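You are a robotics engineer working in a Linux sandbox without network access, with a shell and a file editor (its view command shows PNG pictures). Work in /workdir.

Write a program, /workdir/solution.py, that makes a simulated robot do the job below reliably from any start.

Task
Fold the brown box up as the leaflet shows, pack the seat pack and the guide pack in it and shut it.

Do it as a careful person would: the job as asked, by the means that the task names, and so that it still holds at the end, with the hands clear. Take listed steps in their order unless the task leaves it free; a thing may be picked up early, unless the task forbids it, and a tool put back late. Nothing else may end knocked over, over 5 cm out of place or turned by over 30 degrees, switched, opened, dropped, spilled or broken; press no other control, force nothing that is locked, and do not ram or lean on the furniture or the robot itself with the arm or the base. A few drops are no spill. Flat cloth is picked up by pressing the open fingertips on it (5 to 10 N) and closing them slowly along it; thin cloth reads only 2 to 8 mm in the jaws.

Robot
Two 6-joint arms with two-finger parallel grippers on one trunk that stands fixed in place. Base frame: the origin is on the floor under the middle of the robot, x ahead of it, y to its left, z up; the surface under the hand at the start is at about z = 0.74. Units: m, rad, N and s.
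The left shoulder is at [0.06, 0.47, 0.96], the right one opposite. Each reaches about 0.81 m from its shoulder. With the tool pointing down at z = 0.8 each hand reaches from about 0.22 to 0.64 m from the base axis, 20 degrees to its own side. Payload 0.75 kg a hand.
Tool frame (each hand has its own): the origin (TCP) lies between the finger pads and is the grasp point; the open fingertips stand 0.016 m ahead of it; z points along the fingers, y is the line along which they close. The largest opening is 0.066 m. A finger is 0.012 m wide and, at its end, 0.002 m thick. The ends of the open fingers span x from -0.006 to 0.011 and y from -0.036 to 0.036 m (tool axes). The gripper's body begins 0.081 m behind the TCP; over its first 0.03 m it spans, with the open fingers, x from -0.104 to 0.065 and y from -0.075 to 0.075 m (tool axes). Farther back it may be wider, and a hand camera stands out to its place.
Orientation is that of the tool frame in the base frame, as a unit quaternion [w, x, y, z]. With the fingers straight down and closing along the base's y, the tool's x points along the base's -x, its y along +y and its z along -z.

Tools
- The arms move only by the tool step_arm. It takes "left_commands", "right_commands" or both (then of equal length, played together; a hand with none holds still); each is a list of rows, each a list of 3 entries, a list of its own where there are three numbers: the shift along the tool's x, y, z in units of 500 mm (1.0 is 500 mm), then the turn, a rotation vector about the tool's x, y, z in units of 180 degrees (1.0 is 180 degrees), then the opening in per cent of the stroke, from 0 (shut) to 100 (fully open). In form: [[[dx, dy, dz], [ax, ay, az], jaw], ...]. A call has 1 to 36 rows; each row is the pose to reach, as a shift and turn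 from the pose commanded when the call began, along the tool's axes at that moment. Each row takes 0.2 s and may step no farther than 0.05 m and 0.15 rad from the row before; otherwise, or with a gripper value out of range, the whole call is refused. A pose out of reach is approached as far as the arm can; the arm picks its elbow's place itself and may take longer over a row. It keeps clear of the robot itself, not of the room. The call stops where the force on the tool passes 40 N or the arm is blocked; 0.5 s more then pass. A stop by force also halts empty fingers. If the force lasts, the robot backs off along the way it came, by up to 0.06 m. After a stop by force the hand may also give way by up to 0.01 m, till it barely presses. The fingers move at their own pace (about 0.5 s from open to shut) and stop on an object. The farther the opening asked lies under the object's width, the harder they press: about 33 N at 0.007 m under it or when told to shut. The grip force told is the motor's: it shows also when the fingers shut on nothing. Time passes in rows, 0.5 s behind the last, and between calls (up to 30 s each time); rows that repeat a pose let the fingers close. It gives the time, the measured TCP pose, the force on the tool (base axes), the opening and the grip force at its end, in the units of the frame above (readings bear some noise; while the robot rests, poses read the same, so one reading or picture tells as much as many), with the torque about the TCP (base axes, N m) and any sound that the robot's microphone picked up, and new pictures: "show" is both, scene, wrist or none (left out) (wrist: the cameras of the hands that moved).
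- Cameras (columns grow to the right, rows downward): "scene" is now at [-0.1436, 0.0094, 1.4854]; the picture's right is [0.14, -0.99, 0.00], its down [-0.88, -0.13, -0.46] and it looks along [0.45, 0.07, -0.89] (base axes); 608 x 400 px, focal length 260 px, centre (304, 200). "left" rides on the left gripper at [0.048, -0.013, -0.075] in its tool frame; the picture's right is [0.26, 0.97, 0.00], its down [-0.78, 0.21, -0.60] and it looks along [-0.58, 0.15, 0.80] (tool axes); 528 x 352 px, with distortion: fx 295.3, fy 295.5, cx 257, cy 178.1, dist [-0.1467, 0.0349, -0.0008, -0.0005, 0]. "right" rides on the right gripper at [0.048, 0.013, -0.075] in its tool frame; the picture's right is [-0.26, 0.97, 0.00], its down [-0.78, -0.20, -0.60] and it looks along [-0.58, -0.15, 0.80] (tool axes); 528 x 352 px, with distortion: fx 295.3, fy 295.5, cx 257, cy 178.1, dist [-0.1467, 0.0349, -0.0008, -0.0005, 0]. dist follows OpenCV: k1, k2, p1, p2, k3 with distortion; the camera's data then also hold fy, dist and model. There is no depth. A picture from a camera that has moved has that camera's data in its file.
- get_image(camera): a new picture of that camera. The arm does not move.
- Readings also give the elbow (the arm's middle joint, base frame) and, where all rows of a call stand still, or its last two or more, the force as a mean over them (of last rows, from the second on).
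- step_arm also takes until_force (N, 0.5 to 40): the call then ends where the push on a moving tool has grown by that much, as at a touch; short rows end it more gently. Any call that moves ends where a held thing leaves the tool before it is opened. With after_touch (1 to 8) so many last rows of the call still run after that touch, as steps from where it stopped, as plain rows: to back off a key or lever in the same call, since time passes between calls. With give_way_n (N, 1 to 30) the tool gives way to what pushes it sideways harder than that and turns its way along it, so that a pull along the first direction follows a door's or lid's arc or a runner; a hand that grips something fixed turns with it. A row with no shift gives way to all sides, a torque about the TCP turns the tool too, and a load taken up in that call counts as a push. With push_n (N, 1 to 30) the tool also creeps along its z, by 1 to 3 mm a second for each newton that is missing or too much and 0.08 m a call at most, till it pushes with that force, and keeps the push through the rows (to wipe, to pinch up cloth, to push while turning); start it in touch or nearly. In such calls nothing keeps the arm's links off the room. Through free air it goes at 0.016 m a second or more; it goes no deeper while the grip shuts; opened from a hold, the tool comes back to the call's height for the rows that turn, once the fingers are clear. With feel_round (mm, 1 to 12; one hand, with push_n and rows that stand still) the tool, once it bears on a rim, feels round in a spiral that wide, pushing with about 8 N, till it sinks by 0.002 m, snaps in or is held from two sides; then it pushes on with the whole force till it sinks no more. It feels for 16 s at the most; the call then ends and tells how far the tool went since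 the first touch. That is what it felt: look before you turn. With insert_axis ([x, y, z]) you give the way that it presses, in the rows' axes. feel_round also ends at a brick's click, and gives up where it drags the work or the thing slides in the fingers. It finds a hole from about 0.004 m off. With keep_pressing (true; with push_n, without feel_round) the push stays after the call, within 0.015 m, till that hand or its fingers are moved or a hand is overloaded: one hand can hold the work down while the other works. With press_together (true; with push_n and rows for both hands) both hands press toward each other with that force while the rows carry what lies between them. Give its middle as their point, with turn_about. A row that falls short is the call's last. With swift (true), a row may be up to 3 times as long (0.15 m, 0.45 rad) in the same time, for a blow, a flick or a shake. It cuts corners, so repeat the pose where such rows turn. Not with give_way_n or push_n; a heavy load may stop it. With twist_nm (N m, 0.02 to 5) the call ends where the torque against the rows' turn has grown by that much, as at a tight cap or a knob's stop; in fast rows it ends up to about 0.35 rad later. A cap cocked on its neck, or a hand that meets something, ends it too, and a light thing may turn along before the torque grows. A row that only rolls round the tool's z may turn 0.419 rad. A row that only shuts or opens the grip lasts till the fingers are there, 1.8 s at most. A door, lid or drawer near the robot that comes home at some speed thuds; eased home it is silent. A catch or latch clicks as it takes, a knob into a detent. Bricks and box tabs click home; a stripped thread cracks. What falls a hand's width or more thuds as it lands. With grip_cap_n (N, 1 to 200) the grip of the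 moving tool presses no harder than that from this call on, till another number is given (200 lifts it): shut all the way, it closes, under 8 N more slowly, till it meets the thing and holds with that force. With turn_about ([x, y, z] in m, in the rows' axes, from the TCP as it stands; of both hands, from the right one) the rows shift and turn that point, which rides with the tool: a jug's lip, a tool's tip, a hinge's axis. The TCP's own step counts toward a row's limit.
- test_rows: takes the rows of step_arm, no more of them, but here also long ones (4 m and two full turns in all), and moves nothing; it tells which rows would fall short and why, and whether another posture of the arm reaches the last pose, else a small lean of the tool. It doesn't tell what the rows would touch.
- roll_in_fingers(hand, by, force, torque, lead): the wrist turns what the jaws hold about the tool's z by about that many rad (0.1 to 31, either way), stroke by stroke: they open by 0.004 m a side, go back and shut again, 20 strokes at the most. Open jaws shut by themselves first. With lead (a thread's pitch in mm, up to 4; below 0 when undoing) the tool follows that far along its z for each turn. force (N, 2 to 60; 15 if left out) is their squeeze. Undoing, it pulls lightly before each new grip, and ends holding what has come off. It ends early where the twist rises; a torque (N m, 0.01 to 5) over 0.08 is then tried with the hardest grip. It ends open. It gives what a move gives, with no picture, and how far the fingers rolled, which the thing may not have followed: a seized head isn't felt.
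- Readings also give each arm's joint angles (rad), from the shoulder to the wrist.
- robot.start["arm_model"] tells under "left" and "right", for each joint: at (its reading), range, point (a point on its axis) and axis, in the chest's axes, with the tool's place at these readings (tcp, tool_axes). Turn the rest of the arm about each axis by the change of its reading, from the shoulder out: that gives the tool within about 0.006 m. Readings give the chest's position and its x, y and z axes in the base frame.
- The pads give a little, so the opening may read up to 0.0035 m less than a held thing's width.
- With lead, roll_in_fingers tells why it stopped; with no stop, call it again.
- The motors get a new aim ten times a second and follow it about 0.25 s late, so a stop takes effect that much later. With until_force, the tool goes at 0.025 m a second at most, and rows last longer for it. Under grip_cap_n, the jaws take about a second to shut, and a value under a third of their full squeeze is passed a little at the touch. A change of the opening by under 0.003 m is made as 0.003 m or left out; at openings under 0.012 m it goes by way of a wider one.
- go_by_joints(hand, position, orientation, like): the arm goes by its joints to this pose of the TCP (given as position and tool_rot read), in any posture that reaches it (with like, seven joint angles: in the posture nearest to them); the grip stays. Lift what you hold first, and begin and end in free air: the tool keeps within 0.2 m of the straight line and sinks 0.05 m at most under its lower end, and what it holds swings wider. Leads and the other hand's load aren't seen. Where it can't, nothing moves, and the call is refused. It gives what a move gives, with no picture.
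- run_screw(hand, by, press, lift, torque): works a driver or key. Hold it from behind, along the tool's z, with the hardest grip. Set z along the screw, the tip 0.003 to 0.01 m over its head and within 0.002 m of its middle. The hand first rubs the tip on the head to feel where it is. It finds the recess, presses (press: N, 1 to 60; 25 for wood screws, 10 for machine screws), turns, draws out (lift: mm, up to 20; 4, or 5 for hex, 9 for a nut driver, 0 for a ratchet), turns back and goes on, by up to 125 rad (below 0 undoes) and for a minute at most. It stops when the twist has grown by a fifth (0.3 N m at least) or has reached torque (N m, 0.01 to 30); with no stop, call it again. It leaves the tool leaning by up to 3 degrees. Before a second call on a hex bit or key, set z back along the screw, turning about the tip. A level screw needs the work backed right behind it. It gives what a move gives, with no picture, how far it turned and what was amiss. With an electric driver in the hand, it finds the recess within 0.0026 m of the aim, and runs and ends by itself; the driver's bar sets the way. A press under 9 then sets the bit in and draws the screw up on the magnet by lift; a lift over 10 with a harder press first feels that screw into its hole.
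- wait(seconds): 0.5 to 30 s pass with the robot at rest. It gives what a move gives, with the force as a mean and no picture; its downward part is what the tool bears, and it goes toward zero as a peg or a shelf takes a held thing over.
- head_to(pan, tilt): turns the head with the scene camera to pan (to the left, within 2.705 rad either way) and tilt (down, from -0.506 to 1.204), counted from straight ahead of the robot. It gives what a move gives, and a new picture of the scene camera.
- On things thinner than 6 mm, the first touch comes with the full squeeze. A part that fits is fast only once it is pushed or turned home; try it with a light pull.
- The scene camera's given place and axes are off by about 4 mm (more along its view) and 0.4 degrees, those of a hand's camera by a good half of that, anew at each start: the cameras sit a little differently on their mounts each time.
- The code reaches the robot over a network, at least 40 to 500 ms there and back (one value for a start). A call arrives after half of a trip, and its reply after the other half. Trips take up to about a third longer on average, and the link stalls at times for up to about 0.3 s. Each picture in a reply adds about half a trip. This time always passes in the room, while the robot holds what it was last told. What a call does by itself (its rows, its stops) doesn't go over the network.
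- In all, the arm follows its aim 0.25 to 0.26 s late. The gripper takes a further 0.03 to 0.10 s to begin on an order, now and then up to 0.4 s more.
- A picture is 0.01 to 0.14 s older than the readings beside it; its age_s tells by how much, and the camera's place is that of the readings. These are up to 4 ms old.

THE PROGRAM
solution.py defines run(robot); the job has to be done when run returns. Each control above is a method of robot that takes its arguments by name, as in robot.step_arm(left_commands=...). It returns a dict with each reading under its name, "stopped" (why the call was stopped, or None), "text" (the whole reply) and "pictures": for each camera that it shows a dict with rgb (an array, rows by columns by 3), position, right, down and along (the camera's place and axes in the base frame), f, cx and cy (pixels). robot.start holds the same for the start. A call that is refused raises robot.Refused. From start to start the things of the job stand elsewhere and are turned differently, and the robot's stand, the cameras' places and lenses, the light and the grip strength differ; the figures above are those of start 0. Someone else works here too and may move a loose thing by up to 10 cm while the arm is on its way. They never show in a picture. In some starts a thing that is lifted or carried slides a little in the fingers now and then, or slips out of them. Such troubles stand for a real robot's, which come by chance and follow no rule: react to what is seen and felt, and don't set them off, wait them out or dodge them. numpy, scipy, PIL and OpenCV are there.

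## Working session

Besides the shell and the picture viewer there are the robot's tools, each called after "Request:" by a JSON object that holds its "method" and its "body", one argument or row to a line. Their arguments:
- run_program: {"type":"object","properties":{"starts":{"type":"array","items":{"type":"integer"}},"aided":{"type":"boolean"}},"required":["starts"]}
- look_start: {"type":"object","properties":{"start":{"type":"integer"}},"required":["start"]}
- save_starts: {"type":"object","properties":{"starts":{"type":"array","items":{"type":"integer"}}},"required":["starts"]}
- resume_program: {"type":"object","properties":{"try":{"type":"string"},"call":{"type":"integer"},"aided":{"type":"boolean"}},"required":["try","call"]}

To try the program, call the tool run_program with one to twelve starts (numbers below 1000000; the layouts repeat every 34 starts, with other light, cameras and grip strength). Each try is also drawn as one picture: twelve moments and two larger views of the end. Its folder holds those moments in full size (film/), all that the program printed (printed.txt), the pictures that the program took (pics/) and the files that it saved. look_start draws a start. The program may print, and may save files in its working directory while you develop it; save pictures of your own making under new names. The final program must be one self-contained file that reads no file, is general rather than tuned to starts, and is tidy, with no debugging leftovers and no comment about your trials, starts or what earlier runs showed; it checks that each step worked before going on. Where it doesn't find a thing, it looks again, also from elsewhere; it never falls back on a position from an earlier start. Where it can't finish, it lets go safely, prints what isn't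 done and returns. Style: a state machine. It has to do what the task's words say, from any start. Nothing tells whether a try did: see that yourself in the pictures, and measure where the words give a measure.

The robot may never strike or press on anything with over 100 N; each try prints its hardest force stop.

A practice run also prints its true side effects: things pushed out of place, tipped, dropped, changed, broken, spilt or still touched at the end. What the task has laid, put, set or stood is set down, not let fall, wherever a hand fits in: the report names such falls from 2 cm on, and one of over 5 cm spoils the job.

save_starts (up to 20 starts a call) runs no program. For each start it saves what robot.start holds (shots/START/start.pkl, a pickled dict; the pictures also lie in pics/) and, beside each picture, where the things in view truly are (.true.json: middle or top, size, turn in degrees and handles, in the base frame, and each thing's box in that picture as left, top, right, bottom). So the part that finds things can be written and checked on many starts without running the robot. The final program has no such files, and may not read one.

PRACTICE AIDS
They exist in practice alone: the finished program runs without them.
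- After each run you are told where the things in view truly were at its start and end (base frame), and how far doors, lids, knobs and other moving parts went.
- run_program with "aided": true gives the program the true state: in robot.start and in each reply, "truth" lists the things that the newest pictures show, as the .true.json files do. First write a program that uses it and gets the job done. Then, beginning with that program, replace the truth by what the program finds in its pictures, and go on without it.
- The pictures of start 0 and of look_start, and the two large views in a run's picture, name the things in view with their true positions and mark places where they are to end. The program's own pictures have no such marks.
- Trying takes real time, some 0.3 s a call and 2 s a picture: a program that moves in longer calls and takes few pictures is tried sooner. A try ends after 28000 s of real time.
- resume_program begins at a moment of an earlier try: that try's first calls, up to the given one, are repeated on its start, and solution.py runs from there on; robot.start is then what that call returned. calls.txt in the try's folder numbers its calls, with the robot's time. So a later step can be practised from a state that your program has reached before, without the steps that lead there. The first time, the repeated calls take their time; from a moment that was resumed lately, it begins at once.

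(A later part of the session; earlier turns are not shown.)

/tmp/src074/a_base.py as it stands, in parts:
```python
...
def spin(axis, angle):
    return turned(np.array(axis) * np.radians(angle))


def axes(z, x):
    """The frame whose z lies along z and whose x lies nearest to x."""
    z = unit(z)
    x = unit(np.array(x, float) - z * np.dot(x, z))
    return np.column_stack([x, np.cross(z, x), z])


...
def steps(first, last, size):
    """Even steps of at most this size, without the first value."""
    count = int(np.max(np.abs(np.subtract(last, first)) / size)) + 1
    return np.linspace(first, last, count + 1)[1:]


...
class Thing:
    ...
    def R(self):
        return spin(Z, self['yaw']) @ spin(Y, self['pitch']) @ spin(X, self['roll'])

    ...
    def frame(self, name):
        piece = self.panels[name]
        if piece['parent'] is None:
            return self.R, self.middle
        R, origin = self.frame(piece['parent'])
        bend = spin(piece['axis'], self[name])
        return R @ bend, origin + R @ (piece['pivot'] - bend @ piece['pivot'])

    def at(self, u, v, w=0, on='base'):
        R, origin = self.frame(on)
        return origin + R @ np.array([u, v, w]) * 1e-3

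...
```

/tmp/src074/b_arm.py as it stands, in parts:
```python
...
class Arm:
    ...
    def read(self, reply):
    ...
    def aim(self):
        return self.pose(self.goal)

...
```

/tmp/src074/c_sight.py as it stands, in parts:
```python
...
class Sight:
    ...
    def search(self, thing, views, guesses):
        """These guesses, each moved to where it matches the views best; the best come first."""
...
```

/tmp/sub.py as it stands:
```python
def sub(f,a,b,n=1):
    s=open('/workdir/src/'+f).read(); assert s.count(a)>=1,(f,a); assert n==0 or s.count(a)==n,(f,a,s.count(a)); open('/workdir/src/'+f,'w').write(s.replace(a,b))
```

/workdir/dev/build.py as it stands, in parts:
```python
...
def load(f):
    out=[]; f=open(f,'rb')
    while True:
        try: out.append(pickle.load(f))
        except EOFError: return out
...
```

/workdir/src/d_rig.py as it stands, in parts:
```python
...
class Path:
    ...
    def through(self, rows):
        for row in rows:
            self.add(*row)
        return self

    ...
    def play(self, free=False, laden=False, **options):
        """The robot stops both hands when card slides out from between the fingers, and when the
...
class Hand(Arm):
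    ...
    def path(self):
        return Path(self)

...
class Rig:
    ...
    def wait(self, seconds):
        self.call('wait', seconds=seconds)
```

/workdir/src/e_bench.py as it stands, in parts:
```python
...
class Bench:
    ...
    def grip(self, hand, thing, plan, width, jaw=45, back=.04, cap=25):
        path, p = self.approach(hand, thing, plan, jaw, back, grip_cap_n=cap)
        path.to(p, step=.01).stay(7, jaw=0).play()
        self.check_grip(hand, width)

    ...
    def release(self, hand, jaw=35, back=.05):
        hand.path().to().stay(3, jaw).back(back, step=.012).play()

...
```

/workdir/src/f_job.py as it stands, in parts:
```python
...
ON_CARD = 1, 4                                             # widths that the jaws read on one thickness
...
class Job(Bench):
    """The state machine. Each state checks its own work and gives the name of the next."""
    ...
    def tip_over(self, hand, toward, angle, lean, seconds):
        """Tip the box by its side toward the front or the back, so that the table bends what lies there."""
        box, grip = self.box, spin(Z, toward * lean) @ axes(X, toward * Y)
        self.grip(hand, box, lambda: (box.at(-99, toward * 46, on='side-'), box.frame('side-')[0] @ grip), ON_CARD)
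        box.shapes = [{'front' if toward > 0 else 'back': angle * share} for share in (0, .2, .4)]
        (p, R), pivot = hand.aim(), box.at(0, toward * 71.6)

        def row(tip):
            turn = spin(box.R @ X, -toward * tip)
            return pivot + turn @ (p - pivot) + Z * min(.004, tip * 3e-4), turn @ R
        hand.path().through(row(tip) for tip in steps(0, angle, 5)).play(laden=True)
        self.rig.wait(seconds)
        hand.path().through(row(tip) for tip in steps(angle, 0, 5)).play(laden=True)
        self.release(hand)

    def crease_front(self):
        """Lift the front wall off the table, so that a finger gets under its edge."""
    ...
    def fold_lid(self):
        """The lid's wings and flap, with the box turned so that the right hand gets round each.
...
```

```bash
cd /workdir; ls runs/079_start116/pics | sed -n '40,60p' | tr '\n' ' '; cat dev/ov.py | head -30; cat src/c_sight.py | sed -n '150,376p'
```

```text
027_left.png 031_scene.json 031_scene.png 032_right.json 032_right.png 034_scene.json 034_scene.png 035_right.json 035_right.png 037_scene.json 037_scene.png 038_right.json 038_right.png 040_scene.json 040_scene.png 041_right.json 041_right.png 043_scene.json 043_scene.png 044_right.json 044_right.png """ov.py RUN CALL...: redo the fits that ended at these calls and draw them"""
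import sys,os
exec(open('/workdir/dev/rl.py').read())
from PIL import Image
def overlay(view,thing):
    s=view.score; base=np.dstack([view.light]*3)*.7; base[...,0]+=np.maximum(s,0)*70; base[...,1]+=np.maximum(-s,0)*50; base[...,2]+=(s==0)*70
    im=np.clip(base,0,255).astype(np.uint8).copy(); o,P,px,n=view.outline(thing)
    if len(P)>3:
        miss,clear,known=view.edges(px,n,3)
        for p,m,c,k in zip(px,miss,clear,known): cv2.circle(im,tuple(np.round(p*16).astype(int).tolist()),16,(255,255,0) if c>.3 and abs(m)<2 else (255,0,255) if k else (0,0,0),-1,cv2.LINE_AA,4)
    return im
def sheet(ims,cols=3,out='/tmp/a.png',scale=1):
    H=max(i.shape[0] for i in ims); W=max(i.shape[1] for i in ims); ims=[np.pad(i,((0,H-i.shape[0]),(0,W-i.shape[1]),(0,0))) for i in ims]; ims+=[ims[0]*0]*(-len(ims)%cols)
    im=np.vstack([np.hstack(ims[i:i+cols]) for i in range(0,len(ims),cols)]); Image.fromarray(cv2.resize(im,None,fx=scale,fy=scale,interpolation=cv2.INTER_AREA)).save(out)
def balance(r,c):
    if os.environ.get('NOWB'): return np.ones(3)
    B=vars(r).setdefault('B',{})
    if c not in B:
        p=dict([l[2]['pictures'][c] for l in r.log.values() if l[0]=='get_image' and c in l[2]['pictures']][0]); p['rgb']=cv2.imdecode(p['rgb'],1); B[c]=View(c,p).balance
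    return B[c]
def setup(r,n):
    _,name,cams,guesses,snap,tb=[f for f in r.fits if f[0]==n][-1]
    snap=upgrade(snap); arms={h:Arm(r.start,h) for h in HANDS}; last=[r.log[k][2] for k in sorted(r.log) if k<=n and 'left_position' in r.log[k][2]][-1]
    for h,a in arms.items(): vars(a).update(snap['arms'][h]); a.read(last)
    things=[Thing('brown box',blank_panels(),(1,0)),pack('seat pack',78,42,24,(-1,-2)),pack('guide pack',60,46,20,eval(os.environ.get('TINT','(2,3)')))]
    S=Sight(arms,things); S.x,S.P=snap['x'].copy(),snap['P'].copy(); S.known={t for t in things if t.name in snap['known']}
    for t,st in zip(things,snap['things']): t.state=dict(st)
    views=[]
    for i,c in enumerate(cams):
        p=dict(r.log[n-len(cams)+1+i][2]['pictures'][c]); p['rgb']=cv2.imdecode(p['rgb'],1); views.append(View(c,p,arms.get(c),balance(r,c)))
        start, end = np.vstack(list(hulls.values())), np.vstack([np.roll(h, -1, 0) for h in hulls.values()])
        owner = np.repeat(np.arange(len(hulls)), [len(h) for h in hulls.values()])
        count = (np.linalg.norm(end - start, axis=1) / .005).astype(int)
        edge = np.repeat(np.arange(len(count)), count)
        share = (np.arange(len(edge)) - np.repeat(np.cumsum(count) - count, count) + .5) / count[edge]
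        points = start[edge] + (end - start)[edge] * share[:, None]
        pixels, along = self.project(points), (self.project(end) - self.project(start))[edge]
        normals = along[:, ::-1] * [1, -1] / np.maximum(np.linalg.norm(along, axis=1), 1e-6)[:, None]
        keep = (pixels > 3).all(1) & (pixels < np.array(self.shape[::-1]) - 4).all(1)
        beside = np.round(pixels[keep] + 2.2 * normals[keep]).astype(int)
        keep[keep] = self.covered[beside[:, 1], beside[:, 0]] == 0
        return owner[edge][keep], points[keep], pixels[keep], normals[keep]

    def edges(self, pixels, normals, radius):
        """How far out along each normal the thing's colour ends, and how clearly."""
        pitch = max(radius / 8, .5)
        reach, side = int(round(radius / pitch)), max(3, int(round(2 / pitch)))
        line = np.arange(-reach - side + .5, reach + side) * pitch
        image = self.score if pitch < 1.5 else cv2.blur(self.score, (int(pitch) | 1,) * 2)
        profile = sample(image, pixels[:, None] + line[:, None] * normals[:, None])
        sums = np.c_[np.zeros(len(pixels)), np.cumsum(profile, 1)]
        means = (sums[:, side:] - sums[:, :-side]) / side
        inner, outer = means[:, :-side], means[:, side:]
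        shifts = np.arange(-reach, reach + 1) * pitch
        step = (inner - outer) / 2 * ((inner > .15) & (outer < -.1))
        best = np.argmax(step * (1 - .3 * (shifts / radius) ** 2), 1)
        rows = np.arange(len(best))
        window = best[:, None] + np.arange(2 * side)
        top, bottom = profile[rows, best][:, None], profile[rows, best + 2 * side - 1][:, None]
        share = np.clip((profile[rows[:, None], window] - bottom) / np.maximum(top - bottom, .3), 0, 1)
        known = np.abs(profile[:, reach:reach + 2 * side]).min(1) > 0
        return shifts[best] + (share.sum(1) - side) * pitch, step[rows, best], known


class Sight:
    """A Kalman filter over the things, the joints' offsets and the cameras' mounts.

    It fits the things' outlines to pictures. Each camera also has small errors that hold only
    for the posture of its last look."""

    OFFSETS = np.radians([.8, .8, .8, 2.5, 1.5, 3.])
    POSTURE = {SCENE: np.repeat([.0007, .0007], 3), **dict.fromkeys(HANDS, np.radians([.1, .1, .15, .4, .3, .4]))}

    def __init__(self, arms, things):
        self.arms, self.things = arms, things
        spread = {('mount', SCENE): np.repeat([.005, .008], 3), ('posture', SCENE): self.POSTURE[SCENE]}
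        for hand in HANDS:
            spread['mount', hand] = np.repeat([.0025, .004], 3)
            spread['offsets', hand], spread['posture', hand] = self.OFFSETS, self.POSTURE[hand]
        for thing in things:
            spread[thing.name] = np.r_[.01, .01, .0005, 5., .01, .01, np.full(len(thing.creases), .1)]
        ends = np.cumsum([len(values) for values in spread.values()])
        self.index = {key: np.arange(end - len(values), end) for (key, values), end in zip(spread.items(), ends)}
        self.P = np.diag(np.concatenate(list(spread.values())) ** 2)
        self.x = np.zeros(len(self.P))
        self.known = set()

    def forget(self, index, spread):
        self.P[index, :] = self.P[:, index] = 0
        self.P[index, index] = np.square(spread)

    def loosen(self, thing, shift=0., turn=0., creases=()):
        """The thing may have moved, taken any of its shapes, and bent these creases within their spreads."""
        index, spreads = self.index[thing.name], dict(creases)
        self.P[index[[0, 1, 3]], index[[0, 1, 3]]] += np.square([shift, shift, turn])
        for name in set().union(*thing.shapes):
            values = [thing.but(shape)[name] for shape in thing.shapes + [{}]]
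            spreads[name] = np.ptp(values) / 2 + (3 if name in thing.creases else .002)
        for name, spread in spreads.items():
            self.forget(index[thing.keys.index(name)], spread)

    def lay(self, thing, state):
        """A hand has laid a pack flat there."""
        thing.state, thing.shapes = state, [{}]
        self.forget(self.index[thing.name], [.004, .004, .0005, 4, .01, .01])
        self.known.add(thing)

    def remount(self, camera):
        self.P[self.index['mount', camera], self.index['mount', camera]] += np.repeat([.002, .004], 3) ** 2

    def touch(self, arm, miss):
        """The fingertips rest on a known surface, but are taken to be this much higher."""
        slope = np.zeros(len(self.x))
        for kind in ('offsets', 'posture'):
            slope[self.index[kind, arm.name]] = arm.chain.jacobian(arm.q + arm.offset, TIP)[2]
        gain = self.P @ slope / (slope @ self.P @ slope + .0006 ** 2)
        self.x, self.P = self.x - gain * miss, self.P - np.outer(gain, slope @ self.P)
        arm.offset = self.joint_offsets(self.x, arm.name)

    def joint_offsets(self, x, hand):
        return x[self.index['offsets', hand]] + x[self.index['posture', hand]]

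    def arrange(self, x, thing, views):
        for view in views:
            mount = x[self.index['mount', view.camera]]
            if view.arm:
                view.place(mount, self.joint_offsets(x, view.camera))
            else:
                view.place(mount + x[self.index['posture', SCENE]])
        return thing.but(dict(zip(thing.keys, x[self.index[thing.name]])))

    def slopes(self, thing, view, owner, points, pixels, normals):
        """How far each outline point moves along its normal, in pixels, with each unknown."""
        depth = (points - view.origin) @ view.R[:, 2]
        push = np.c_[normals * view.f, -((pixels - view.centre) * normals).sum(1)] / depth[:, None] @ view.R.T
        moment = np.cross(points, push)

        def about(pivot, axis):
            return moment @ axis - push @ np.cross(axis, pivot)
        J, index = np.zeros((len(points), len(self.x))), self.index[thing.name]
        J[:, index[:3]] = push
        for i, axis in zip(index[3:], (Z, spin(Z, thing['yaw']) @ Y, thing.R @ X)):
            J[:, i] = np.radians(about(thing.middle, axis))
        for i, crease in zip(index[6:], thing.creases):
            (R, origin), piece = thing.frame(crease), thing.panels[crease]
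            carried = np.array([thing.carries(crease, name) for name in thing.panels])[owner]
            J[:, i] = np.radians(about(origin + R @ piece['pivot'], R @ piece['axis'])) * carried
        J[:, self.index['mount', view.camera]] = -np.c_[push @ view.R, (moment - np.cross(view.origin, push)) @ view.R]
        if view.arm:
            joints = -np.column_stack([about(*joint) for joint in zip(view.joint_points, view.joint_axes)])
            J[:, self.index['offsets', view.camera]] = J[:, self.index['posture', view.camera]] = joints
        else:
            J[:, self.index['posture', SCENE]] = J[:, self.index['mount', SCENE]]
        return J, view.f / depth * 1e-3

    def descend(self, thing, views, prior, x):
        """Fit the outline from one first guess, from wide searches to narrow ones."""
        information, P = np.linalg.inv(self.P), self.P
        for widest in (40, 28, 20, 14, 10, 7, 5, 4, 3, 3):
            now, H, g, fits = self.arrange(x, thing, views), information.copy(), information @ (prior - x), []
            for view in views:
                owner, points, pixels, normals = view.outline(now)
                if len(points) < 4:
                    continue
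                J, scale = self.slopes(now, view, owner, points, pixels, normals)
                radius = np.clip(2.5 * np.sqrt(np.percentile(((J @ self.P) * J).sum(1), 80)), 3, widest)
                miss, clear, known = view.edges(pixels, normals, radius)
                noise = np.hypot(.3 + radius / 15, .5 * scale)
                outlying = 1 + (miss / (.25 * radius + noise)) ** 2
                weight = np.clip(2 * clear - .3, 0, 1) / outlying ** 2 / (3 * noise ** 2)
                H += (J.T * weight) @ J
                g += J.T @ (weight * miss)
                fits += list(((clear > .3) & (np.abs(miss) < 1 + 1.5 * scale))[known])
            P = np.linalg.inv(H)
            x = x + P @ g
        now, cover = self.arrange(x, thing, views), 0.
        for view in views:
            view.outline(now)
            cover += (view.score * view.covered).sum() * (norm(now.middle - view.origin) / view.f * 1e3) ** 2
        surprise = (x - prior) @ information @ (x - prior)
        return dict(x=x, P=P, merit=cover + 15 * (2 * sum(fits) - len(fits)) - 10 * surprise,
                    support=np.mean(fits) if len(fits) > 12 else 0.)

    def prepare(self, thing, views, anywhere=False):
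        """Mask what may hide the thing or be taken for it, and score the pixels."""
        self.x[self.index[thing.name]] = [thing[key] for key in thing.keys]
        self.arrange(self.x, thing, views)
        others = self.known - {thing}
        packs = [other.corners() for other in others if not other.creases]
        card = [solid for other in others if other.creases for solid in other.solids().values()]
        for view in views:
            robot = [solid for arm in self.arms.values()
                     for solid in (arm.solids()[:6] if arm is view.arm else arm.solids() + arm.links())]
            grow = 4 if view.arm else 2
            hidden = view.mask(robot + [PLATE], grow) | view.mask(packs, grow - 1)
            view.classify(thing, hidden, view.mask(card, grow), anywhere)

    def search(self, thing, views, guesses):
        """These guesses, each moved to where it matches the views best; the best come first."""
        self.prepare(thing, views, True)
        plans, matches = {view: view.plans() for view in views}, []
        for guess in map(thing.but, guesses):
            merits = sum(view.match(guess, plans[view]) for view in views)[AREA]
            x, y, _ = PLAN[AREA][merits.argmax()]
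            matches.append((merits.max(), guess.placed(x, y, guess['yaw']).state))
        return [state for _, state in sorted(matches, key=lambda match: -match[0])]

    def locate(self, thing, views):
        """Find a thing that may lie anywhere and be turned any way. Tells whether it was found.
        A pack is taken to lie flat unless another of its shapes fits clearly better."""
        if thing.creases:
            return self.seek(thing, views, thing.shapes, range(-180, 180, 8), 3, 8, SUPPORT)
        choices = [thing.shapes[:1], thing.shapes][:len(thing.shapes)]
        return any(self.seek(thing, views, shapes, range(-90, 90, 30), 24, 60, least)
                   for least in (.85, .7, SUPPORT) for shapes in choices)

    def seek(self, thing, views, shapes, yaws, tries, turn, least):
        """Fit a thing from the best few places at which these shapes match the views."""
        before = thing.state, thing.shapes, self.P.copy()
        guesses = self.search(thing, views, [{**shape, 'yaw': yaw} for yaw in yaws for shape in shapes])
        thing.state, thing.shapes = guesses[0], shapes
        self.forget(self.index[thing.name][:6], [.015, .015, .001, turn, .01, .01])
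        self.loosen(thing)
        near = [guess for guess in guesses[:tries] if norm(thing.but(guess).middle - thing.middle) < .08]
        if self.fit(thing, views, near, least):
            self.known.add(thing)
            return True
        thing.state, thing.shapes, self.P = before
        return False

    def clearance(self, view, thing):
        """How far each cell of the plan view lies from anything but the bare table and this thing."""
        self.prepare(thing, [view], True)
        view.known &= ~view.mask(thing.solids().values(), 3)
        blocked = cv2.blur(view.plans()[1], (9, 9)) < -.1
        return cv2.distanceTransform((~blocked).astype(np.uint8), cv2.DIST_L2, 5) * CELL

    def fit(self, thing, views, guesses=({},), least=SUPPORT):
        """Update all from these views. Tells whether the thing's outline was found in them."""
        for view in views:
            self.x[self.index['posture', view.camera]] = 0
            self.forget(self.index['posture', view.camera], self.POSTURE[view.camera])
        self.prepare(thing, views)
        trials = []
        for guess in guesses:
            x = self.x.copy()
            x[self.index[thing.name]] = [thing.but(guess)[key] for key in thing.keys]
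            trials.append(self.descend(thing, views, self.x, x))
        best = max(trials, key=lambda trial: trial['merit'])
        if best['support'] < least:
            return False
        self.x, self.P = best['x'], (best['P'] + best['P'].T) / 2
        thing.state, thing.shapes = self.arrange(self.x, thing, views).state, [{}]
        for hand, arm in self.arms.items():
            arm.offset = self.joint_offsets(self.x, hand)
        return True
```

```bash
cd /workdir; awk '/^## [0-9]+ crease_front/{p=1} /^## [0-9]+ latch_front/{p=0} p' runs/079_start123/out.txt | grep -v "survey.watch\|let_go\|grip.approach\|look" | cut -c1-170 | head -70; for s in 114 115 117 118 119 120 121 122 124 125; do grep -m2 "tip_over.grip l\|crease_front.tip_over" runs/079_start$s/out.txt | tail -1 | cut -c1-150; done
```

```text
## 211 crease_front t 508 real 755  
  m 212 press.approach r[1.0 -17.5 43.2] e[1 -1 2] F[1 2 -8] w65.8  
 v 214 press.approach brown sr ok 0.98 moved[-1 1 -0] err[-4.0 0.1 -0.3]  |  
  m 215 slide.press r[1.2 -9.8 1.6] e[1 0 -0] F[-1 -1 -15] w66.0  
  m 216 slide.drag r[-1.6 133.6 1.5] e[-2 -2 -0] F[1 6 -13] w65.8 box[388 -45 2]  
  m 217 slide.drag r[-1.6 133.5 1.4] e[0 -0 -0] F[-0 -1 -14] w65.8  
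 v 218 slide.drag brown s ok 0.96 moved[0 -3 2] err[-4.0 -0.4 -0.1]  |  
  m 219 slide.lift r[-1.0 -7.7 70.2] e[-2 -1 -1] F[-3 -5 9] w65.8  
 v 221 crease_front.slide brown sr ok 0.95 moved[-0 -0 0] err[-4.2 -0.4 -0.2]  |  
  m 222 crease_front.watch r[-52.1 -319.8 199.1] e[2 -1 1] F[-4 -1 0] w65.8  
  m 226 tip_over.grip l[-83.1 47.3 14.2] e[0 1 -3] F[1 -1 -8] w2.1 box[385 -44 2]  
  m 227 crease_front.tip_over l[-83.5 74.8 36.1] e[-0 -0 1] F[2 -2 4] w2.1 box[388 -15 4] front 14 top 8 inner 7 side- 86 fe- 84 tilt 29 
  m 229 crease_front.tip_over l[-80.4 45.3 19.0] e[3 -1 2] F[-2 2 7] w2.1 box[389 -43 4] front 2 top 1 inner 1 back 2 side- 84 fe- 79 tilt 2 
  m 230 tip_over.release l[-88.2 34.9 66.8] e[-1 -1 1] F[-1 0 8] w23.1 back -0 
 v 234 crease_front.survey brown slr ok 0.96 moved[1 0 2] err[-4.8 -1.7 0.0] fe- 86/79 |  
crease_front: the front wall lies flat
## 234 recover t 554 real 824  
 v 237 recover.survey brown slr ok 0.96 moved[-0 -0 -0] err[-5.0 -1.8 0.0] fe- 86/79 |  
## 239 crease_front t 560 real 832  
  m 240 crease_front.watch r[-65.0 -316.4 200.3] e[1 -0 2] F[2 1 -2] w65.8  
  m 244 tip_over.grip l[-82.8 47.5 16.2] e[0 1 -1] F[0 0 -1] w2.1 box[388 -43 4]  
  m 245 crease_front.tip_over l[-81.5 75.2 37.1] e[2 0 2] F[3 -5 0] w2.1 box[391 -13 7] front 16 top 7 inner 6 side- 87 tilt 29 
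  m 247 crease_front.tip_over l[-80.8 45.6 18.7] e[2 -0 1] F[-2 2 10] w2.1 box[391 -42 6] front 5 top 1 inner 1 side- 85 
  m 248 tip_over.release l[-87.1 34.4 66.2] e[0 -1 0] F[-1 -1 5] w23.1  
 v 252 crease_front.survey brown slr ok 0.95 moved[1 -1 2] err[-5.2 -2.2 -0.2] fe- 86/79 |  
crease_front: the front wall lies flat
## 252 recover t 589 real 877  
 v 255 recover.survey brown slr ok 0.96 moved[-0 0 -0] err[-5.4 -2.2 -0.2] fe- 86/79 |  
## 257 crease_front t 595 real 886  
  m 258 press.approach r[0.2 -15.9 39.5] e[0 1 -2] F[3 3 -3] w65.8  
 v 260 press.approach brown sr ok 0.96 moved[0 1 -0] err[-5.0 -1.2 -0.1] fe- 86/79 |  
  m 261 slide.press r[0.0 -8.8 1.6] e[0 1 -0] F[-1 -2 -10] w65.5 box[390 -44 6]  
  m 262 slide.drag r[-3.1 -6.6 1.7] e[-2 -2 -0] F[0 4 -18] w65.5 box[387 -43 4]  
  m 263 slide.drag r[-3.1 -6.7 1.4] e[-0 -0 -0] F[-1 -1 -7] w65.5  
 v 264 slide.drag brown s ok 0.98 moved[-2 -1 3] err[-5.9 -1.2 -0.2] fe- 86/79 |  
  m 265 slide.drag r[3.5 -7.1 1.7] e[-2 -3 0] F[0 -0 -4] w65.8  
  m 266 slide.drag r[3.4 -7.1 1.7] e[-0 -0 -0] F[0 0 -14] w65.8  
 v 267 slide.drag brown s ok 0.95 moved[-1 -0 2] err[-5.7 -1.2 -0.2] fe- 86/79 |  
  m 268 slide.lift r[2.2 -6.8 70.2] e[-0 1 -2] F[-2 -4 5] w65.8  
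 v 270 crease_front.slide brown sr ok 0.95 moved[0 -0 0] err[-5.5 -1.4 -0.1] fe- 86/79 |  
  m 271 crease_front.watch r[-61.3 -317.6 198.9] e[-2 -0 0] F[-2 -1 1] w65.8  
  m 275 tip_over.grip l[-82.4 47.4 14.8] e[1 1 -3] F[0 2 -3] w2.1  
  m 276 crease_front.tip_over l[-82.6 74.2 36.8] e[0 -1 2] F[1 -1 3] w2.1 box[387 -13 5] front 20 top 7 inner 6 side- 86 tilt 33 
  m 278 crease_front.tip_over l[-81.3 46.4 18.1] e[2 0 1] F[-3 3 13] w2.1 box[389 -39 5] front 8 top 1 inner 1 back 2 side- 85 tilt 2 
  m 279 tip_over.release l[-88.4 34.5 66.1] e[-1 -1 0] F[-1 2 6] w23.1 back -0 
 v 283 crease_front.survey brown slr ok 0.97 moved[1 0 2] err[-5.3 -2.4 -0.1] fe- 86/79 |  
crease_front: the front wall lies flat
## 283 recover t 645 real 970  
 v 286 recover.survey brown slr ok 0.96 moved[0 0 -0] err[-5.2 -2.4 -0.1] fe- 86/79 |  
## 288 crease_front t 651 real 978  
  m 289 crease_front.watch r[-69.9 -314.7 200.2] e[1 0 2] F[1 1 -0] w65.8  
  m 293 tip_over.grip l[-82.4 46.2 16.6] e[1 0 -1] F[1 1 -4] w2.1  
  m 294 crease_front.tip_over l[-82.7 72.7 38.3] e[0 -2 3] F[2 -2 4] w2.1 box[388 -13 6] front 27 top 6 inner 5 tilt 38 
  m 296 crease_front.tip_over l[-80.8 45.0 20.2] e[2 -1 3] F[-2 2 11] w2.1 box[391 -39 7] front 12 top 1 inner 1 back 2 tilt 2 
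  m 297 tip_over.release l[-87.6 34.1 64.8] e[-0 -1 -1] F[-1 0 7] w22.9 back -0 
 v 301 crease_front.survey brown slr ok 0.96 moved[1 1 2] err[-5.8 -1.5 -0.2] fe- 86/79 |  
crease_front: the front wall lies flat
## 301 recover t 680 real 1023  
 v 304 recover.survey brown slr ok 0.96 moved[-0 -0 -0] err[-5.9 -1.6 -0.3] fe- 86/79 |  
## 306 crease_front t 685 real 1031  
  m 307 press.approach r[-2.2 -16.7 41.3] e[-2 0 -0] F[1 1 -1] w65.8  
 v 309 press.approach brown sr ok 0.96 moved[0 0 -0] err[-5.7 -1.3 -0.1] fe- 86/79 |  
  m 310 slide.press r[1.2 -9.2 1.5] e[1 1 -0] F[-1 -1 -12] w65.8  
  m 311 slide.drag r[-1.7 -11.9 1.9] e[-1 -3 0] F[-2 2 -15] w65.8 box[389 -42 4]  
  m 312 slide.drag r[-1.7 -11.9 1.8] e[-0 -0 -0] F[-0 -0 -11] w65.8  
 v 313 slide.drag brown s ok 0.95 moved[-1 0 4] err[-6.4 -0.9 0.0] fe- 86/79 |  
  m 314 slide.drag r[1.3 -9.6 1.9] e[-2 -2 0] F[0 4 -17] w65.5 box[390 -41 2]  
  m 315 slide.drag r[1.3 -9.6 1.9] e[0 -0 0] F[-0 -0 -14] w65.5  
 v 316 slide.drag brown s ok 0.99 moved[0 0 1] err[-6.3 -1.1 0.1] fe- 86/79 |  
  m 317 slide.lift r[1.4 -10.5 71.2] e[0 -1 -1] F[-2 -3 11] w65.8  
  m 267 crease_front.tip_over l[-84.3 73.4 37.0] e[-1 -2 2] F[2 -1 2] w1.8 box[379 -9 2] front 49 top 7 inner 6 tilt 62 
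  m 228 crease_front.tip_over l[-82.0 73.4 37.0] e[1 -2 2] F[5 -7 -1] w1.8 box[382 -6 -0] front 55 top 4 inner 2 tilt 62 
  m 209 crease_front.tip_over l[-83.2 72.9 36.6] e[-0 -2 2] F[4 -6 -1] w2.0 box[384 -18 1] front 50 top 4 inner 2 tilt 56 
  m 207 crease_front.tip_over l[-83.5 73.6 37.7] e[-0 -1 3] F[2 -3 -1] w1.9 box[380 -14 -1] front 51 top 6 inner 4 side- 82 tilt 62 
  m 205 crease_front.tip_over l[-83.3 73.2 36.4] e[-0 -2 2] F[1 2 6] w1.9 box[381 -14 0] front 49 top 7 inner 5 side- 83 tilt 61 
  m 219 crease_front.tip_over l[-82.5 72.6 36.8] e[0 -2 2] F[3 -1 4] w1.8 box[386 -10 -2] front 48 top 8 inner 6 tilt 62 
  m 221 crease_front.tip_over l[-83.1 73.4 36.7] e[-0 -2 2] F[-3 11 14] w1.9 box[374 -9 -1] front 48 top 8 inner 6 side- 83 tilt 61 
  m 281 crease_front.tip_over l[-83.9 73.2 38.1] e[-1 -2 3] F[2 1 5] w1.7 box[385 -9 1] front 48 top 7 inner 6 tilt 63 
  m 227 crease_front.tip_over l[-83.5 75.1 36.8] e[-0 0 2] F[3 -6 -4] w1.8 box[388 -4 -1] front 50 top 6 inner 5 tilt 62 
  m 206 crease_front.tip_over l[-81.0 72.6 37.8] e[2 -2 3] F[1 1 4] w2.0 box[388 -13 1] front 49 top 7 inner 6 side- 84 tilt 62 
```

```bash
cd /workdir; cat > /tmp/k.py <<'E'
import pickle,glob,re
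for d in sorted(glob.glob('runs/07[069]_start*')):
    out=open(d+'/out.txt').read()
    m=re.search(r'  m (\d+) crease_front.tip_over.*tilt (\d+)',out); c=re.search(r'  m (\d+) fold_lid.steer',out); b=re.search(r'crease_back.tip_over.*tilt (\d+)',out)
    if not m: continue
    f=open(d+'/log.pkl','rb'); R={}
    while True:
        try: name,k,r,n=pickle.load(f)
        except Exception: break
        if 'left_width' in r: R[n]=(r['left_width']*1e3,r['left_gripper_force'])
    print(d[5:].replace('start',''),'t'+m[2],'%.1f/%.0f'%R[int(m[1])],'%.0f'%R[int(c[1])][1] if c else '','b'+b[1] if b else '',end=' | ')
E
python3 /tmp/k.py; python3 - <<'E'
exec(open('/workdir/dev/sub.py').read())
sub('f_job.py',"""        self.grip(hand, box, lambda: (box.at(-99, toward * 46, on='side-'), box.frame('side-')[0] @ grip), ON_CARD)
""","""        self.grip(hand, box, lambda: (box.at(-99, toward * 46, on='side-'), box.frame('side-')[0] @ grip), ON_CARD,
                  cap=200)
""")
E
python3 dev/build.py from=079_start123:222 state=crease_front until=crease_inner RETRIES=0
```

```text
070_14 t53 2.1/22 23 b77 | 070_34 t63 1.9/24 33 b77 | 070_44 t62 1.8/34 33 b78 | 070_46 t62 2.0/31 31 b77 | 070_50 t63 1.9/31 31 b78 | 070_51 t61 1.8/33 33 b79 | 070_52 t55 2.1/22 31 b78 | 070_53 t62 1.8/33 33 b78 | 070_54 t61 2.0/22 22 b78 | 070_55 t62 1.9/33 33 b49 | 070_56 t62 2.0/26 26 b77 | 070_57 t62 1.7/33 33 b78 | 076_102 t63 1.9/32 32 b78 | 076_103 t63 1.9/33 33 b78 | 076_104 t63 2.0/30 30 b78 | 076_105 t61 1.8/33 34 b78 | 076_106 t61 2.0/28 33 b78 | 076_107 t63 1.7/33 33 b78 | 076_108 t62 1.8/33 32 b78 | 076_109 t62 1.8/31 31 b77 | 076_110 t61 1.9/26 26 b78 | 076_111 t62 1.7/33 33 b78 | 076_112 t62 1.9/32 33 b79 | 076_113 t61 1.9/33 33 b78 | 079_114 t62 1.8/32 33 b78 | 079_115 t62 1.8/33 34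 b78 | 079_117 t56 2.0/22 22 b78 | 079_118 t62 1.9/26 26 b78 | 079_119 t61 1.9/31 33 b78 | 079_120 t62 1.8/33 33 b78 | 079_121 t61 1.9/34 34 b78 | 079_122 t63 1.7/32 33 b78 | 079_123 t29 2.1/21 21 b60 | 079_124 t62 1.8/33 33 b79 | 079_125 t62 2.0/28 28 b78 | built
```

```bash
cd /workdir; python3 - <<'E'
exec(open('/workdir/dev/sub.py').read())
sub('f_job.py',"""        self.grip(hand, box, lambda: (box.at(-99, toward * 46, on='side-'), box.frame('side-')[0] @ grip), ON_CARD,
                  cap=200)
""","""        self.grip(hand, box, lambda: (box.at(-99, toward * 57, on='side-'), box.frame('side-')[0] @ grip), ON_CARD)
""")
sub('f_job.py','''so that the table bends what lies there."""
''','''so that the table bends what lies there.
        The grip is next to an ear, which stops the box if it turns in the fingers."""
''')
E
python3 dev/dry2.py 0 -v 2>&1 | grep "crease_[fb]" | cut -c1-260; python3 dev/build.py from=079_start123:222 state=crease_front until=crease_inner RETRIES=0
```

```text
0 crease_front 41s l room 0.29 q5 0.28 far 0.561; r room 0.43 q5 0.64 far 0.513; {'l.f/side-': (11, 118)}
0 crease_back 36s r room 0.20 q5 0.30 far 0.560; {}
built
```

Request:
{"method": "resume_program", "body": {
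  "try": "079_start123",
  "call": 222,
  "aided": true
}}

```text
start 123: the program ran to its end; ended at 556 s after 12 calls; force stops 0; side effects: none; picture: runs/080_start123/film.png
truly, at the start (base frame, m): brown box middle [0.505, -0.169, 0.741], turned 167.0 degrees; seat pack middle [0.408, 0.103, 0.752], turned -166.0 degrees; brown box inside top [0.505, -0.171, 0.743], turned 167.0 degrees; guide pack middle [0.55, 0.056, 0.75], turned 79.0 degrees; brown box right back ear middle [0.385, -0.237, 0.741], turned to 0.0 degrees (shut 90.0, open 0.0); brown box right side middle [0.405, -0.146, 0.741], turned to 0.0 degrees (shut 90.0, open 0.0); brown box right lid wing middle [0.374, -0.328, 0.741], turned to 0.0 degrees (shut 90.0, open 0.0); brown box right front ear middle [0.426, -0.053, 0.741], turned to -0.0 degrees (shut 90.0, open 0.0); brown box back wall middle [0.485, -0.26, 0.741], turned to -0.0 degrees (shut 90.0, open 0.0); brown box lid middle [0.466, -0.346, 0.741], turned to 0.0 degrees (shut 90.0, open 0.0); brown box inner wall middle [0.537, -0.03, 0.741], turned to 0.0 degrees (shut 90.0, open 0.0); brown box wall top middle [0.531, -0.054, 0.741], turned to -0.0 degrees (shut 90.0, open 0.0); brown box front wall middle [0.526, -0.078, 0.741], turned to -0.0 degrees (shut 90.0, open 0.0); brown box lid flap middle [0.448, -0.427, 0.741], turned to 0.0 degrees (shut 90.0, open 0.0); brown box left back ear middle [0.586, -0.282, 0.741], turned to 0.0 degrees (shut 90.0, open 0.0); brown box left lid wing middle [0.556, -0.369, 0.741], turned to 0.0 degrees (shut 90.0, open 0.0)
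truly, at the end (base frame, m): brown box middle [0.389, -0.043, 0.742], turned -176.0 degrees; seat pack middle [0.411, 0.255, 0.752], turned -90.0 degrees; brown box inside top [0.389, -0.045, 0.743], turned -176.0 degrees; guide pack middle [0.494, 0.28, 0.75], turned 88.0 degrees; brown box lid flap middle [0.406, -0.308, 0.741], turned to 0.0 degrees (shut 90.0, open 0.0); brown box right lid wing middle [0.308, -0.233, 0.742], turned to 0.1 degrees (shut 90.0, open 0.0); brown box inner wall middle [0.38, 0.095, 0.765], turned to 1.3 degrees (shut 90.0, open 0.0); brown box lid middle [0.401, -0.224, 0.742], turned to 0.0 degrees (shut 90.0, open 0.0); brown box wall top middle [0.382, 0.072, 0.756], turned to 1.3 degrees (shut 90.0, open 0.0); brown box left lid wing middle [0.494, -0.221, 0.742], turned to 0.1 degrees (shut 90.0, open 0.0); brown box front wall middle [0.383, 0.049, 0.748], turned to 18.0 degrees (shut 90.0, open 0.0); brown box right front ear middle [0.326, 0.03, 0.765], turned to 70.2 degrees (shut 90.0, open 0.0); brown box right back ear middle [0.334, -0.117, 0.765], turned to 86.3 degrees (shut 90.0, open 0.0); brown box back wall middle [0.395, -0.136, 0.742], turned to -0.0 degrees (shut 90.0, open 0.0); brown box left front ear middle [0.441, 0.03, 0.765], turned to 86.6 degrees (shut 90.0, open 0.0); brown box left back ear middle [0.452, -0.109, 0.765], turned to 86.0 degrees (shut 90.0, open 0.0)
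truly, parts that move: brown box right back ear turns from 90 (shut) to 0 (open) degrees: 0 at the start, -14.8 to 146.7 on the way, 86.3 at the end; brown box right side turns from 90 (shut) to 0 (open) degrees: 0 at the start, 0 to 141.4 on the way, 84.8 at the end; brown box right lid wing turns from 90 (shut) to 0 (open) degrees: 0 at the start, 0 to 0.1 on the way, 0.1 at the end; brown box right front ear turns from 90 (shut) to 0 (open) degrees: -0 at the start, -14.8 to 146 on the way, 70.2 at the end; brown box back wall turns from 90 (shut) to 0 (open) degrees: -0 at the start, -1.1 to 1.5 on the way, -0 at the end; brown box lid turns from 90 (shut) to 0 (open) degrees: 0 at the start, -0.3 to 0.3 on the way, 0 at the end; brown box inner wall turns from 90 (shut) to 0 (open) degrees: 0 at the start, 0 to 4.1 on the way, 1.3 at the end; brown box wall top turns from 90 (shut) to 0 (open) degrees: -0 at the start, -0.1 to 6.4 on the way, 1.3 at the end
```

```bash
cd /workdir; cut -c1-200 runs/080_start123/out.txt
```

```text
## 222 crease_front t 530 real 0 box[387 -45 2] side+ 86 side- 85 fe+ 87 fe- 86 be- 86 
  m 223 grip.approach l[-85.1 49.7 53.1] e[0 1 -3] F[-0 0 -1] w29.9 be+ 86 
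 v 225 grip.approach brown sl ok 0.96 moved[-0 0 -0] err[-4.4 -0.1 -0.3]  |  
  m 226 tip_over.grip l[-82.5 57.6 15.9] e[0 1 -2] F[1 1 -7] w2.1  
  m 227 crease_front.tip_over l[-83.7 78.6 28.7] e[-1 -2 4] F[4 -5 1] w2.3 box[386 -21 1] front 37 top 6 inner 4 side- 81 fe- 74 tilt 47 
  m 229 crease_front.tip_over l[-80.9 56.3 19.4] e[2 -1 2] F[-2 2 14] w2.1 box[389 -43 4] front 18 top 1 inner 1 side- 85 fe- 70 
  m 230 tip_over.release l[-87.1 45.8 68.0] e[-0 -1 2] F[-1 0 3] w23.1  
  m 231 survey.watch l[-35.8 320.5 198.7] e[-3 -1 0] F[-0 1 0] w66.0  
 v 234 crease_front.survey brown slr ok 0.97 moved[1 0 2] err[-5.3 -1.9 -0.3] fe- 86/70 |  
## 234 crease_inner t 554 real 42  
## end 234 t 554 real 42   [0.3 -0.2 -0.0 -0.3 0.9 -0.7] [-0.4 -0.3 0.4 0.9 0.9 -0.6]
```

```bash
cd /workdir; for r in 079_start123 070_start55 079_start114 079_start117; do grep "crease_back.tip_over\|tip_over.grip r" runs/$r/out.txt | cut -c1-170; done; cat > /tmp/x.py <<'E'
def tip_over(self, hand, toward, angle, lean, seconds):
    box, grip = self.box, spin(Z, toward * lean) @ axes(X, toward * Y)
    angle = ANGLE if toward > 0 else ANGLEB
    self.grip(hand, box, lambda: (box.at(-81.5 - HIGH, toward * AT, on='side-'), box.frame('side-')[0] @ grip), ON_CARD)
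    box.shapes = [{'front' if toward > 0 else 'back': angle * share} for share in (0, .25, .5)]
    (p, R), pivot = hand.aim(), box.at(0, toward * 71.6)

    def row(tip):
        turn = spin(box.R @ X, -toward * tip)
        return pivot + turn @ (p - pivot), turn @ R, None, -Z * np.interp(tip, [5, 25], [0, DOWN])
    for part in np.array_split(steps(0, angle, 4), 4): hand.path().through(row(tip) for tip in part).play(laden=True)
    self.rig.wait(seconds)
    hand.path().through(row(tip) for tip in steps(angle, 0, 5)).play(laden=True)
    self.release(hand)
Job.tip_over = tip_over
E
python3 dev/build.py from=079_start123:222 state=crease_front until=crease_inner RETRIES=0 extra=/tmp/x.py ANGLE=54 ANGLEB=70 HIGH=33 AT=54 DOWN=8
```

```text
  m 395 tip_over.grip r[-83.6 -46.4 15.5] e[-1 -0 -2] F[0 -1 0] w2.1  tilt 3 
  m 396 crease_back.tip_over r[-81.7 -81.9 34.1] e[1 1 1] F[1 -0 4] w2.1 box[386 -97 -1] top 94 back 56 lid 5 tilt 60 
  m 398 crease_back.tip_over r[-81.7 -45.7 17.1] e[1 0 -0] F[-1 1 9] w2.1 box[383 -48 2] back 25 lid -0 tilt 4 
  m 310 tip_over.grip r[-84.3 -47.0 14.4] e[-1 -1 -3] F[0 -1 -1] w1.9 box[380 -49 1] side- 89 tilt 6 
  m 311 crease_back.tip_over r[-81.4 -80.2 39.1] e[2 3 6] F[0 -3 5] w1.9 box[388 -85 -4] back 49 tilt 49 
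  m 313 crease_back.tip_over r[-79.5 -42.0 29.2] e[4 4 12] F[-1 2 3] w1.9 box[388 -45 -1] back 22 tilt 6 
  m 360 tip_over.grip r[-84.9 -49.9 14.2] e[-1 -4 -3] F[-0 -1 2] w1.9  tilt 8 
  m 361 crease_back.tip_over r[-82.7 -83.4 32.9] e[1 -0 0] F[-3 -7 12] w1.9 box[375 -127 -5] back 66 lid 11 be+ 88 be- 88 tilt 78 
  m 363 crease_back.tip_over r[-85.0 -46.0 17.0] e[-1 0 -0] F[-1 1 11] w1.9 box[371 -55 2] back 31 lid 0 be- 87 tilt 7 
  m 278 tip_over.grip r[-82.8 -46.1 16.3] e[0 -0 -1] F[1 0 -3] w2.0 box[380 -55 2]  tilt 4 
  m 279 crease_back.tip_over r[-80.5 -82.7 34.0] e[3 1 1] F[2 2 5] w2.0 box[385 -116 -2] back 68 lid 10 be+ 88 tilt 78 
  m 281 crease_back.tip_over r[-83.2 -45.5 17.5] e[-0 0 0] F[-1 1 6] w2.0 box[380 -55 1] back 32 lid 0 tilt 4 
built
```

Request:
{"method": "resume_program", "body": {
  "try": "079_start123",
  "call": 222,
  "aided": true
}}

```text
start 123: the program ran to its end; ended at 557 s after 15 calls; force stops 0; side effects: none; picture: runs/081_start123/film.png
truly, at the start (base frame, m): brown box middle [0.505, -0.169, 0.741], turned 167.0 degrees; seat pack middle [0.408, 0.103, 0.752], turned -166.0 degrees; brown box inside top [0.505, -0.171, 0.743], turned 167.0 degrees; guide pack middle [0.55, 0.056, 0.75], turned 79.0 degrees; brown box right back ear middle [0.385, -0.237, 0.741], turned to 0.0 degrees (shut 90.0, open 0.0); brown box right side middle [0.405, -0.146, 0.741], turned to 0.0 degrees (shut 90.0, open 0.0); brown box right lid wing middle [0.374, -0.328, 0.741], turned to 0.0 degrees (shut 90.0, open 0.0); brown box right front ear middle [0.426, -0.053, 0.741], turned to -0.0 degrees (shut 90.0, open 0.0); brown box back wall middle [0.485, -0.26, 0.741], turned to -0.0 degrees (shut 90.0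, open 0.0); brown box lid middle [0.466, -0.346, 0.741], turned to 0.0 degrees (shut 90.0, open 0.0); brown box inner wall middle [0.537, -0.03, 0.741], turned to 0.0 degrees (shut 90.0, open 0.0); brown box wall top middle [0.531, -0.054, 0.741], turned to -0.0 degrees (shut 90.0, open 0.0); brown box front wall middle [0.526, -0.078, 0.741], turned to -0.0 degrees (shut 90.0, open 0.0); brown box lid flap middle [0.448, -0.427, 0.741], turned to 0.0 degrees (shut 90.0, open 0.0); brown box left back ear middle [0.586, -0.282, 0.741], turned to 0.0 degrees (shut 90.0, open 0.0); brown box left lid wing middle [0.556, -0.369, 0.741], turned to 0.0 degrees (shut 90.0, open 0.0)
truly, at the end (base frame, m): brown box middle [0.388, -0.044, 0.742], turned -177.0 degrees; seat pack middle [0.411, 0.255, 0.752], turned -90.0 degrees; brown box inside top [0.388, -0.046, 0.743], turned -177.0 degrees; guide pack middle [0.494, 0.28, 0.75], turned 88.0 degrees; brown box lid flap middle [0.402, -0.309, 0.741], turned to 0.0 degrees (shut 90.0, open 0.0); brown box right lid wing middle [0.305, -0.233, 0.742], turned to 0.1 degrees (shut 90.0, open 0.0); brown box inner wall middle [0.38, 0.092, 0.769], turned to 0.4 degrees (shut 90.0, open 0.0); brown box lid middle [0.398, -0.225, 0.742], turned to 0.0 degrees (shut 90.0, open 0.0); brown box wall top middle [0.381, 0.07, 0.759], turned to 1.1 degrees (shut 90.0, open 0.0); brown box left lid wing middle [0.491, -0.223, 0.742], turned to 0.1 degrees (shut 90.0, open 0.0); brown box front wall middle [0.383, 0.047, 0.75], turned to 22.4 degrees (shut 90.0, open 0.0); brown box right front ear middle [0.327, 0.022, 0.765], turned to 86.1 degrees (shut 90.0, open 0.0); brown box right back ear middle [0.332, -0.117, 0.765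], turned to 86.3 degrees (shut 90.0, open 0.0); brown box back wall middle [0.393, -0.138, 0.742], turned to -0.0 degrees (shut 90.0, open 0.0); brown box left front ear middle [0.44, 0.028, 0.765], turned to 86.6 degrees (shut 90.0, open 0.0); brown box left back ear middle [0.45, -0.111, 0.765], turned to 86.0 degrees (shut 90.0, open 0.0)
truly, parts that move: brown box right back ear turns from 90 (shut) to 0 (open) degrees: 0 at the start, 0 to 86.3 on the way, 86.3 at the end; brown box right side turns from 90 (shut) to 0 (open) degrees: 0 at the start, 0 to 85.7 on the way, 84.7 at the end; brown box right lid wing turns from 90 (shut) to 0 (open) degrees: 0 at the start, 0 to 0.1 on the way, 0.1 at the end; brown box right front ear turns from 90 (shut) to 0 (open) degrees: -0 at the start, -0 to 86.1 on the way, 86.1 at the end; brown box back wall turns from 90 (shut) to 0 (open) degrees: -0 at the start, -1 to 2 on the way, -0 at the end; brown box lid turns from 90 (shut) to 0 (open) degrees: 0 at the start, 0 to 0 on the way, 0 at the end; brown box inner wall turns from 90 (shut) to 0 (open) degrees: 0 at the start, 0 to 0.4 on the way, 0.4 at the end; brown box wall top turns from 90 (shut) to 0 (open) degrees: -0 at the start, -0 to 1.1 on the way, 1.1 at the end
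```

```bash
cd /workdir; cut -c1-200 runs/081_start123/out.txt
```

```text
## 222 crease_front t 530 real 0 box[387 -45 2] side+ 86 side- 85 fe+ 87 fe- 86 be- 86 
  m 223 grip.approach l[-86.5 47.8 68.3] e[0 2 -4] F[-0 -0 0] w29.9 be+ 86 
 v 225 grip.approach brown sl ok 0.95 moved[-0 0 -0] err[-4.5 -0.1 -0.3]  |  
  m 226 tip_over.grip l[-84.1 55.2 29.7] e[0 1 -3] F[0 1 -4] w2.1 box[386 -44 2]  
  m 227 crease_front.tip_over l[-86.0 63.9 34.2] e[-2 1 -2] F[2 -3 -13] w2.1 box[384 -42 2] front 14 top 1 tilt 15 
  m 228 crease_front.tip_over l[-87.3 73.5 34.0] e[-3 0 -3] F[2 -2 -2] w2.1 box[382 -34 2] front 24 tilt 24 
  m 229 crease_front.tip_over l[-86.9 81.4 33.6] e[-2 1 -2] F[2 -1 -0] w2.1 box[382 -27 2] front 36 tilt 35 
  m 230 crease_front.tip_over l[-86.5 89.4 31.2] e[-2 2 -2] F[5 -4 6] w2.1 box[384 -17 2] front 45 tilt 45 
  m 232 crease_front.tip_over l[-83.3 53.7 33.7] e[1 -0 1] F[-3 4 11] w2.1 box[388 -44 3] front 23 back 2 tilt 2 
  m 233 tip_over.release l[-89.4 42.3 83.6] e[-1 -1 2] F[-1 -0 4] w22.9 back -0 
  m 234 survey.watch l[-33.2 319.6 199.3] e[-0 -2 1] F[-1 0 -2] w66.0  
 v 237 crease_front.survey brown slr ok 0.97 moved[-0 -1 1] err[-5.5 -2.0 0.1]  |  
## 237 crease_inner t 556 real 33  
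## end 237 t 556 real 33   [0.3 -0.1 -0.0 -0.2 0.9 -0.7] [-0.4 -0.3 0.4 0.9 0.8 -0.6]
```

```bash
cd /workdir; python3 dev/build.py from=079_start123:222 state=crease_front until=fold_lid RETRIES=0 extra=/tmp/x.py ANGLE=55 ANGLEB=66 HIGH=33 AT=54 DOWN=14
```

```text
built
```

Request:
{"method": "resume_program", "body": {
  "try": "079_start123",
  "call": 222,
  "aided": true
}}

```text
start 123: the program ran to its end; ended at 783 s after 99 calls; force stops 1, the hardest at 40 N; side effects: none; picture: runs/082_start123/film.png
truly, at the start (base frame, m): brown box middle [0.505, -0.169, 0.741], turned 167.0 degrees; seat pack middle [0.408, 0.103, 0.752], turned -166.0 degrees; brown box inside top [0.505, -0.171, 0.743], turned 167.0 degrees; guide pack middle [0.55, 0.056, 0.75], turned 79.0 degrees; brown box right back ear middle [0.385, -0.237, 0.741], turned to 0.0 degrees (shut 90.0, open 0.0); brown box right side middle [0.405, -0.146, 0.741], turned to 0.0 degrees (shut 90.0, open 0.0); brown box right lid wing middle [0.374, -0.328, 0.741], turned to 0.0 degrees (shut 90.0, open 0.0); brown box right front ear middle [0.426, -0.053, 0.741], turned to -0.0 degrees (shut 90.0, open 0.0); brown box back wall middle [0.485, -0.26, 0.741], turned to -0.0 degrees (shut 90.0, open 0.0); brown box lid middle [0.466, -0.346, 0.741], turned to 0.0 degrees (shut 90.0, open 0.0); brown box inner wall middle [0.537, -0.03, 0.741], turned to 0.0 degrees (shut 90.0, open 0.0); brown box wall top middle [0.531, -0.054, 0.741], turned to -0.0 degrees (shut 90.0, open 0.0); brown box front wall middle [0.526, -0.078, 0.741], turned to -0.0 degrees (shut 90.0, open 0.0); brown box lid flap middle [0.448, -0.427, 0.741], turned to 0.0 degrees (shut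 90.0, open 0.0); brown box left back ear middle [0.586, -0.282, 0.741], turned to 0.0 degrees (shut 90.0, open 0.0); brown box left lid wing middle [0.556, -0.369, 0.741], turned to 0.0 degrees (shut 90.0, open 0.0)
truly, at the end (base frame, m): brown box middle [0.387, -0.047, 0.741], turned -178.0 degrees; seat pack middle [0.411, 0.255, 0.752], turned -90.0 degrees; brown box inside top [0.387, -0.049, 0.743], turned -178.0 degrees; guide pack middle [0.494, 0.28, 0.75], turned 88.0 degrees; brown box lid flap middle [0.396, -0.291, 0.828], turned to 0.0 degrees (shut 90.0, open 0.0); brown box right lid wing middle [0.3, -0.223, 0.793], turned to 1.4 degrees (shut 90.0, open 0.0); brown box lid middle [0.393, -0.217, 0.791], turned to -0.7 degrees (shut 90.0, open 0.0); brown box left lid wing middle [0.487, -0.216, 0.792], turned to 0.1 degrees (shut 90.0, open 0.0); brown box wall top middle [0.384, 0.021, 0.784], turned to 92.9 degrees (shut 90.0, open 0.0); brown box back wall middle [0.39, -0.138, 0.751], turned to 27.3 degrees (shut 90.0, open 0.0); brown box front wall middle [0.384, 0.024, 0.763], turned to 89.3 degrees (shut 90.0, open 0.0); brown box right front ear middle [0.33, 0.019, 0.763], turned to 89.5 degrees (shut 90.0, open 0.0); brown box right back ear middle [0.332, -0.12, 0.763], turned to 84.1 degrees (shut 90.0, open 0.0); brown box inner wall middle [0.384, 0.017, 0.763], turned to 86.1 degrees (shut 90.0, open 0.0); brown box left back ear middle [0.447, -0.115, 0.763], turned to 86.3 degrees (shut 90.0, open 0.0); brown box right side middle [0.305, -0.051, 0.763], turned to 89.4 degrees (shut 90.0, open 0.0)
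truly, parts that move: brown box right back ear turns from 90 (shut) to 0 (open) degrees: 0 at the start, 0 to 87.5 on the way, 84.1 at the end; brown box right side turns from 90 (shut) to 0 (open) degrees: 0 at the start, 0 to 89.8 on the way, 89.4 at the end; brown box right lid wing turns from 90 (shut) to 0 (open) degrees: 0 at the start, 0 to 2.1 on the way, 1.4 at the end; brown box right front ear turns from 90 (shut) to 0 (open) degrees: -0 at the start, -0 to 90.8 on the way, 89.5 at the end; brown box back wall turns from 90 (shut) to 0 (open) degrees: -0 at the start, -1 to 64 on the way, 27.3 at the end; brown box lid turns from 90 (shut) to 0 (open) degrees: 0 at the start, -0.7 to 1.6 on the way, -0.7 at the end; brown box inner wall turns from 90 (shut) to 0 (open) degrees: 0 at the start, 0 to 121.9 on the way, 86.1 at the end; brown box wall top turns from 90 (shut) to 0 (open) degrees: -0 at the start, -0 to 94.2 on the way, 92.9 at the end
```

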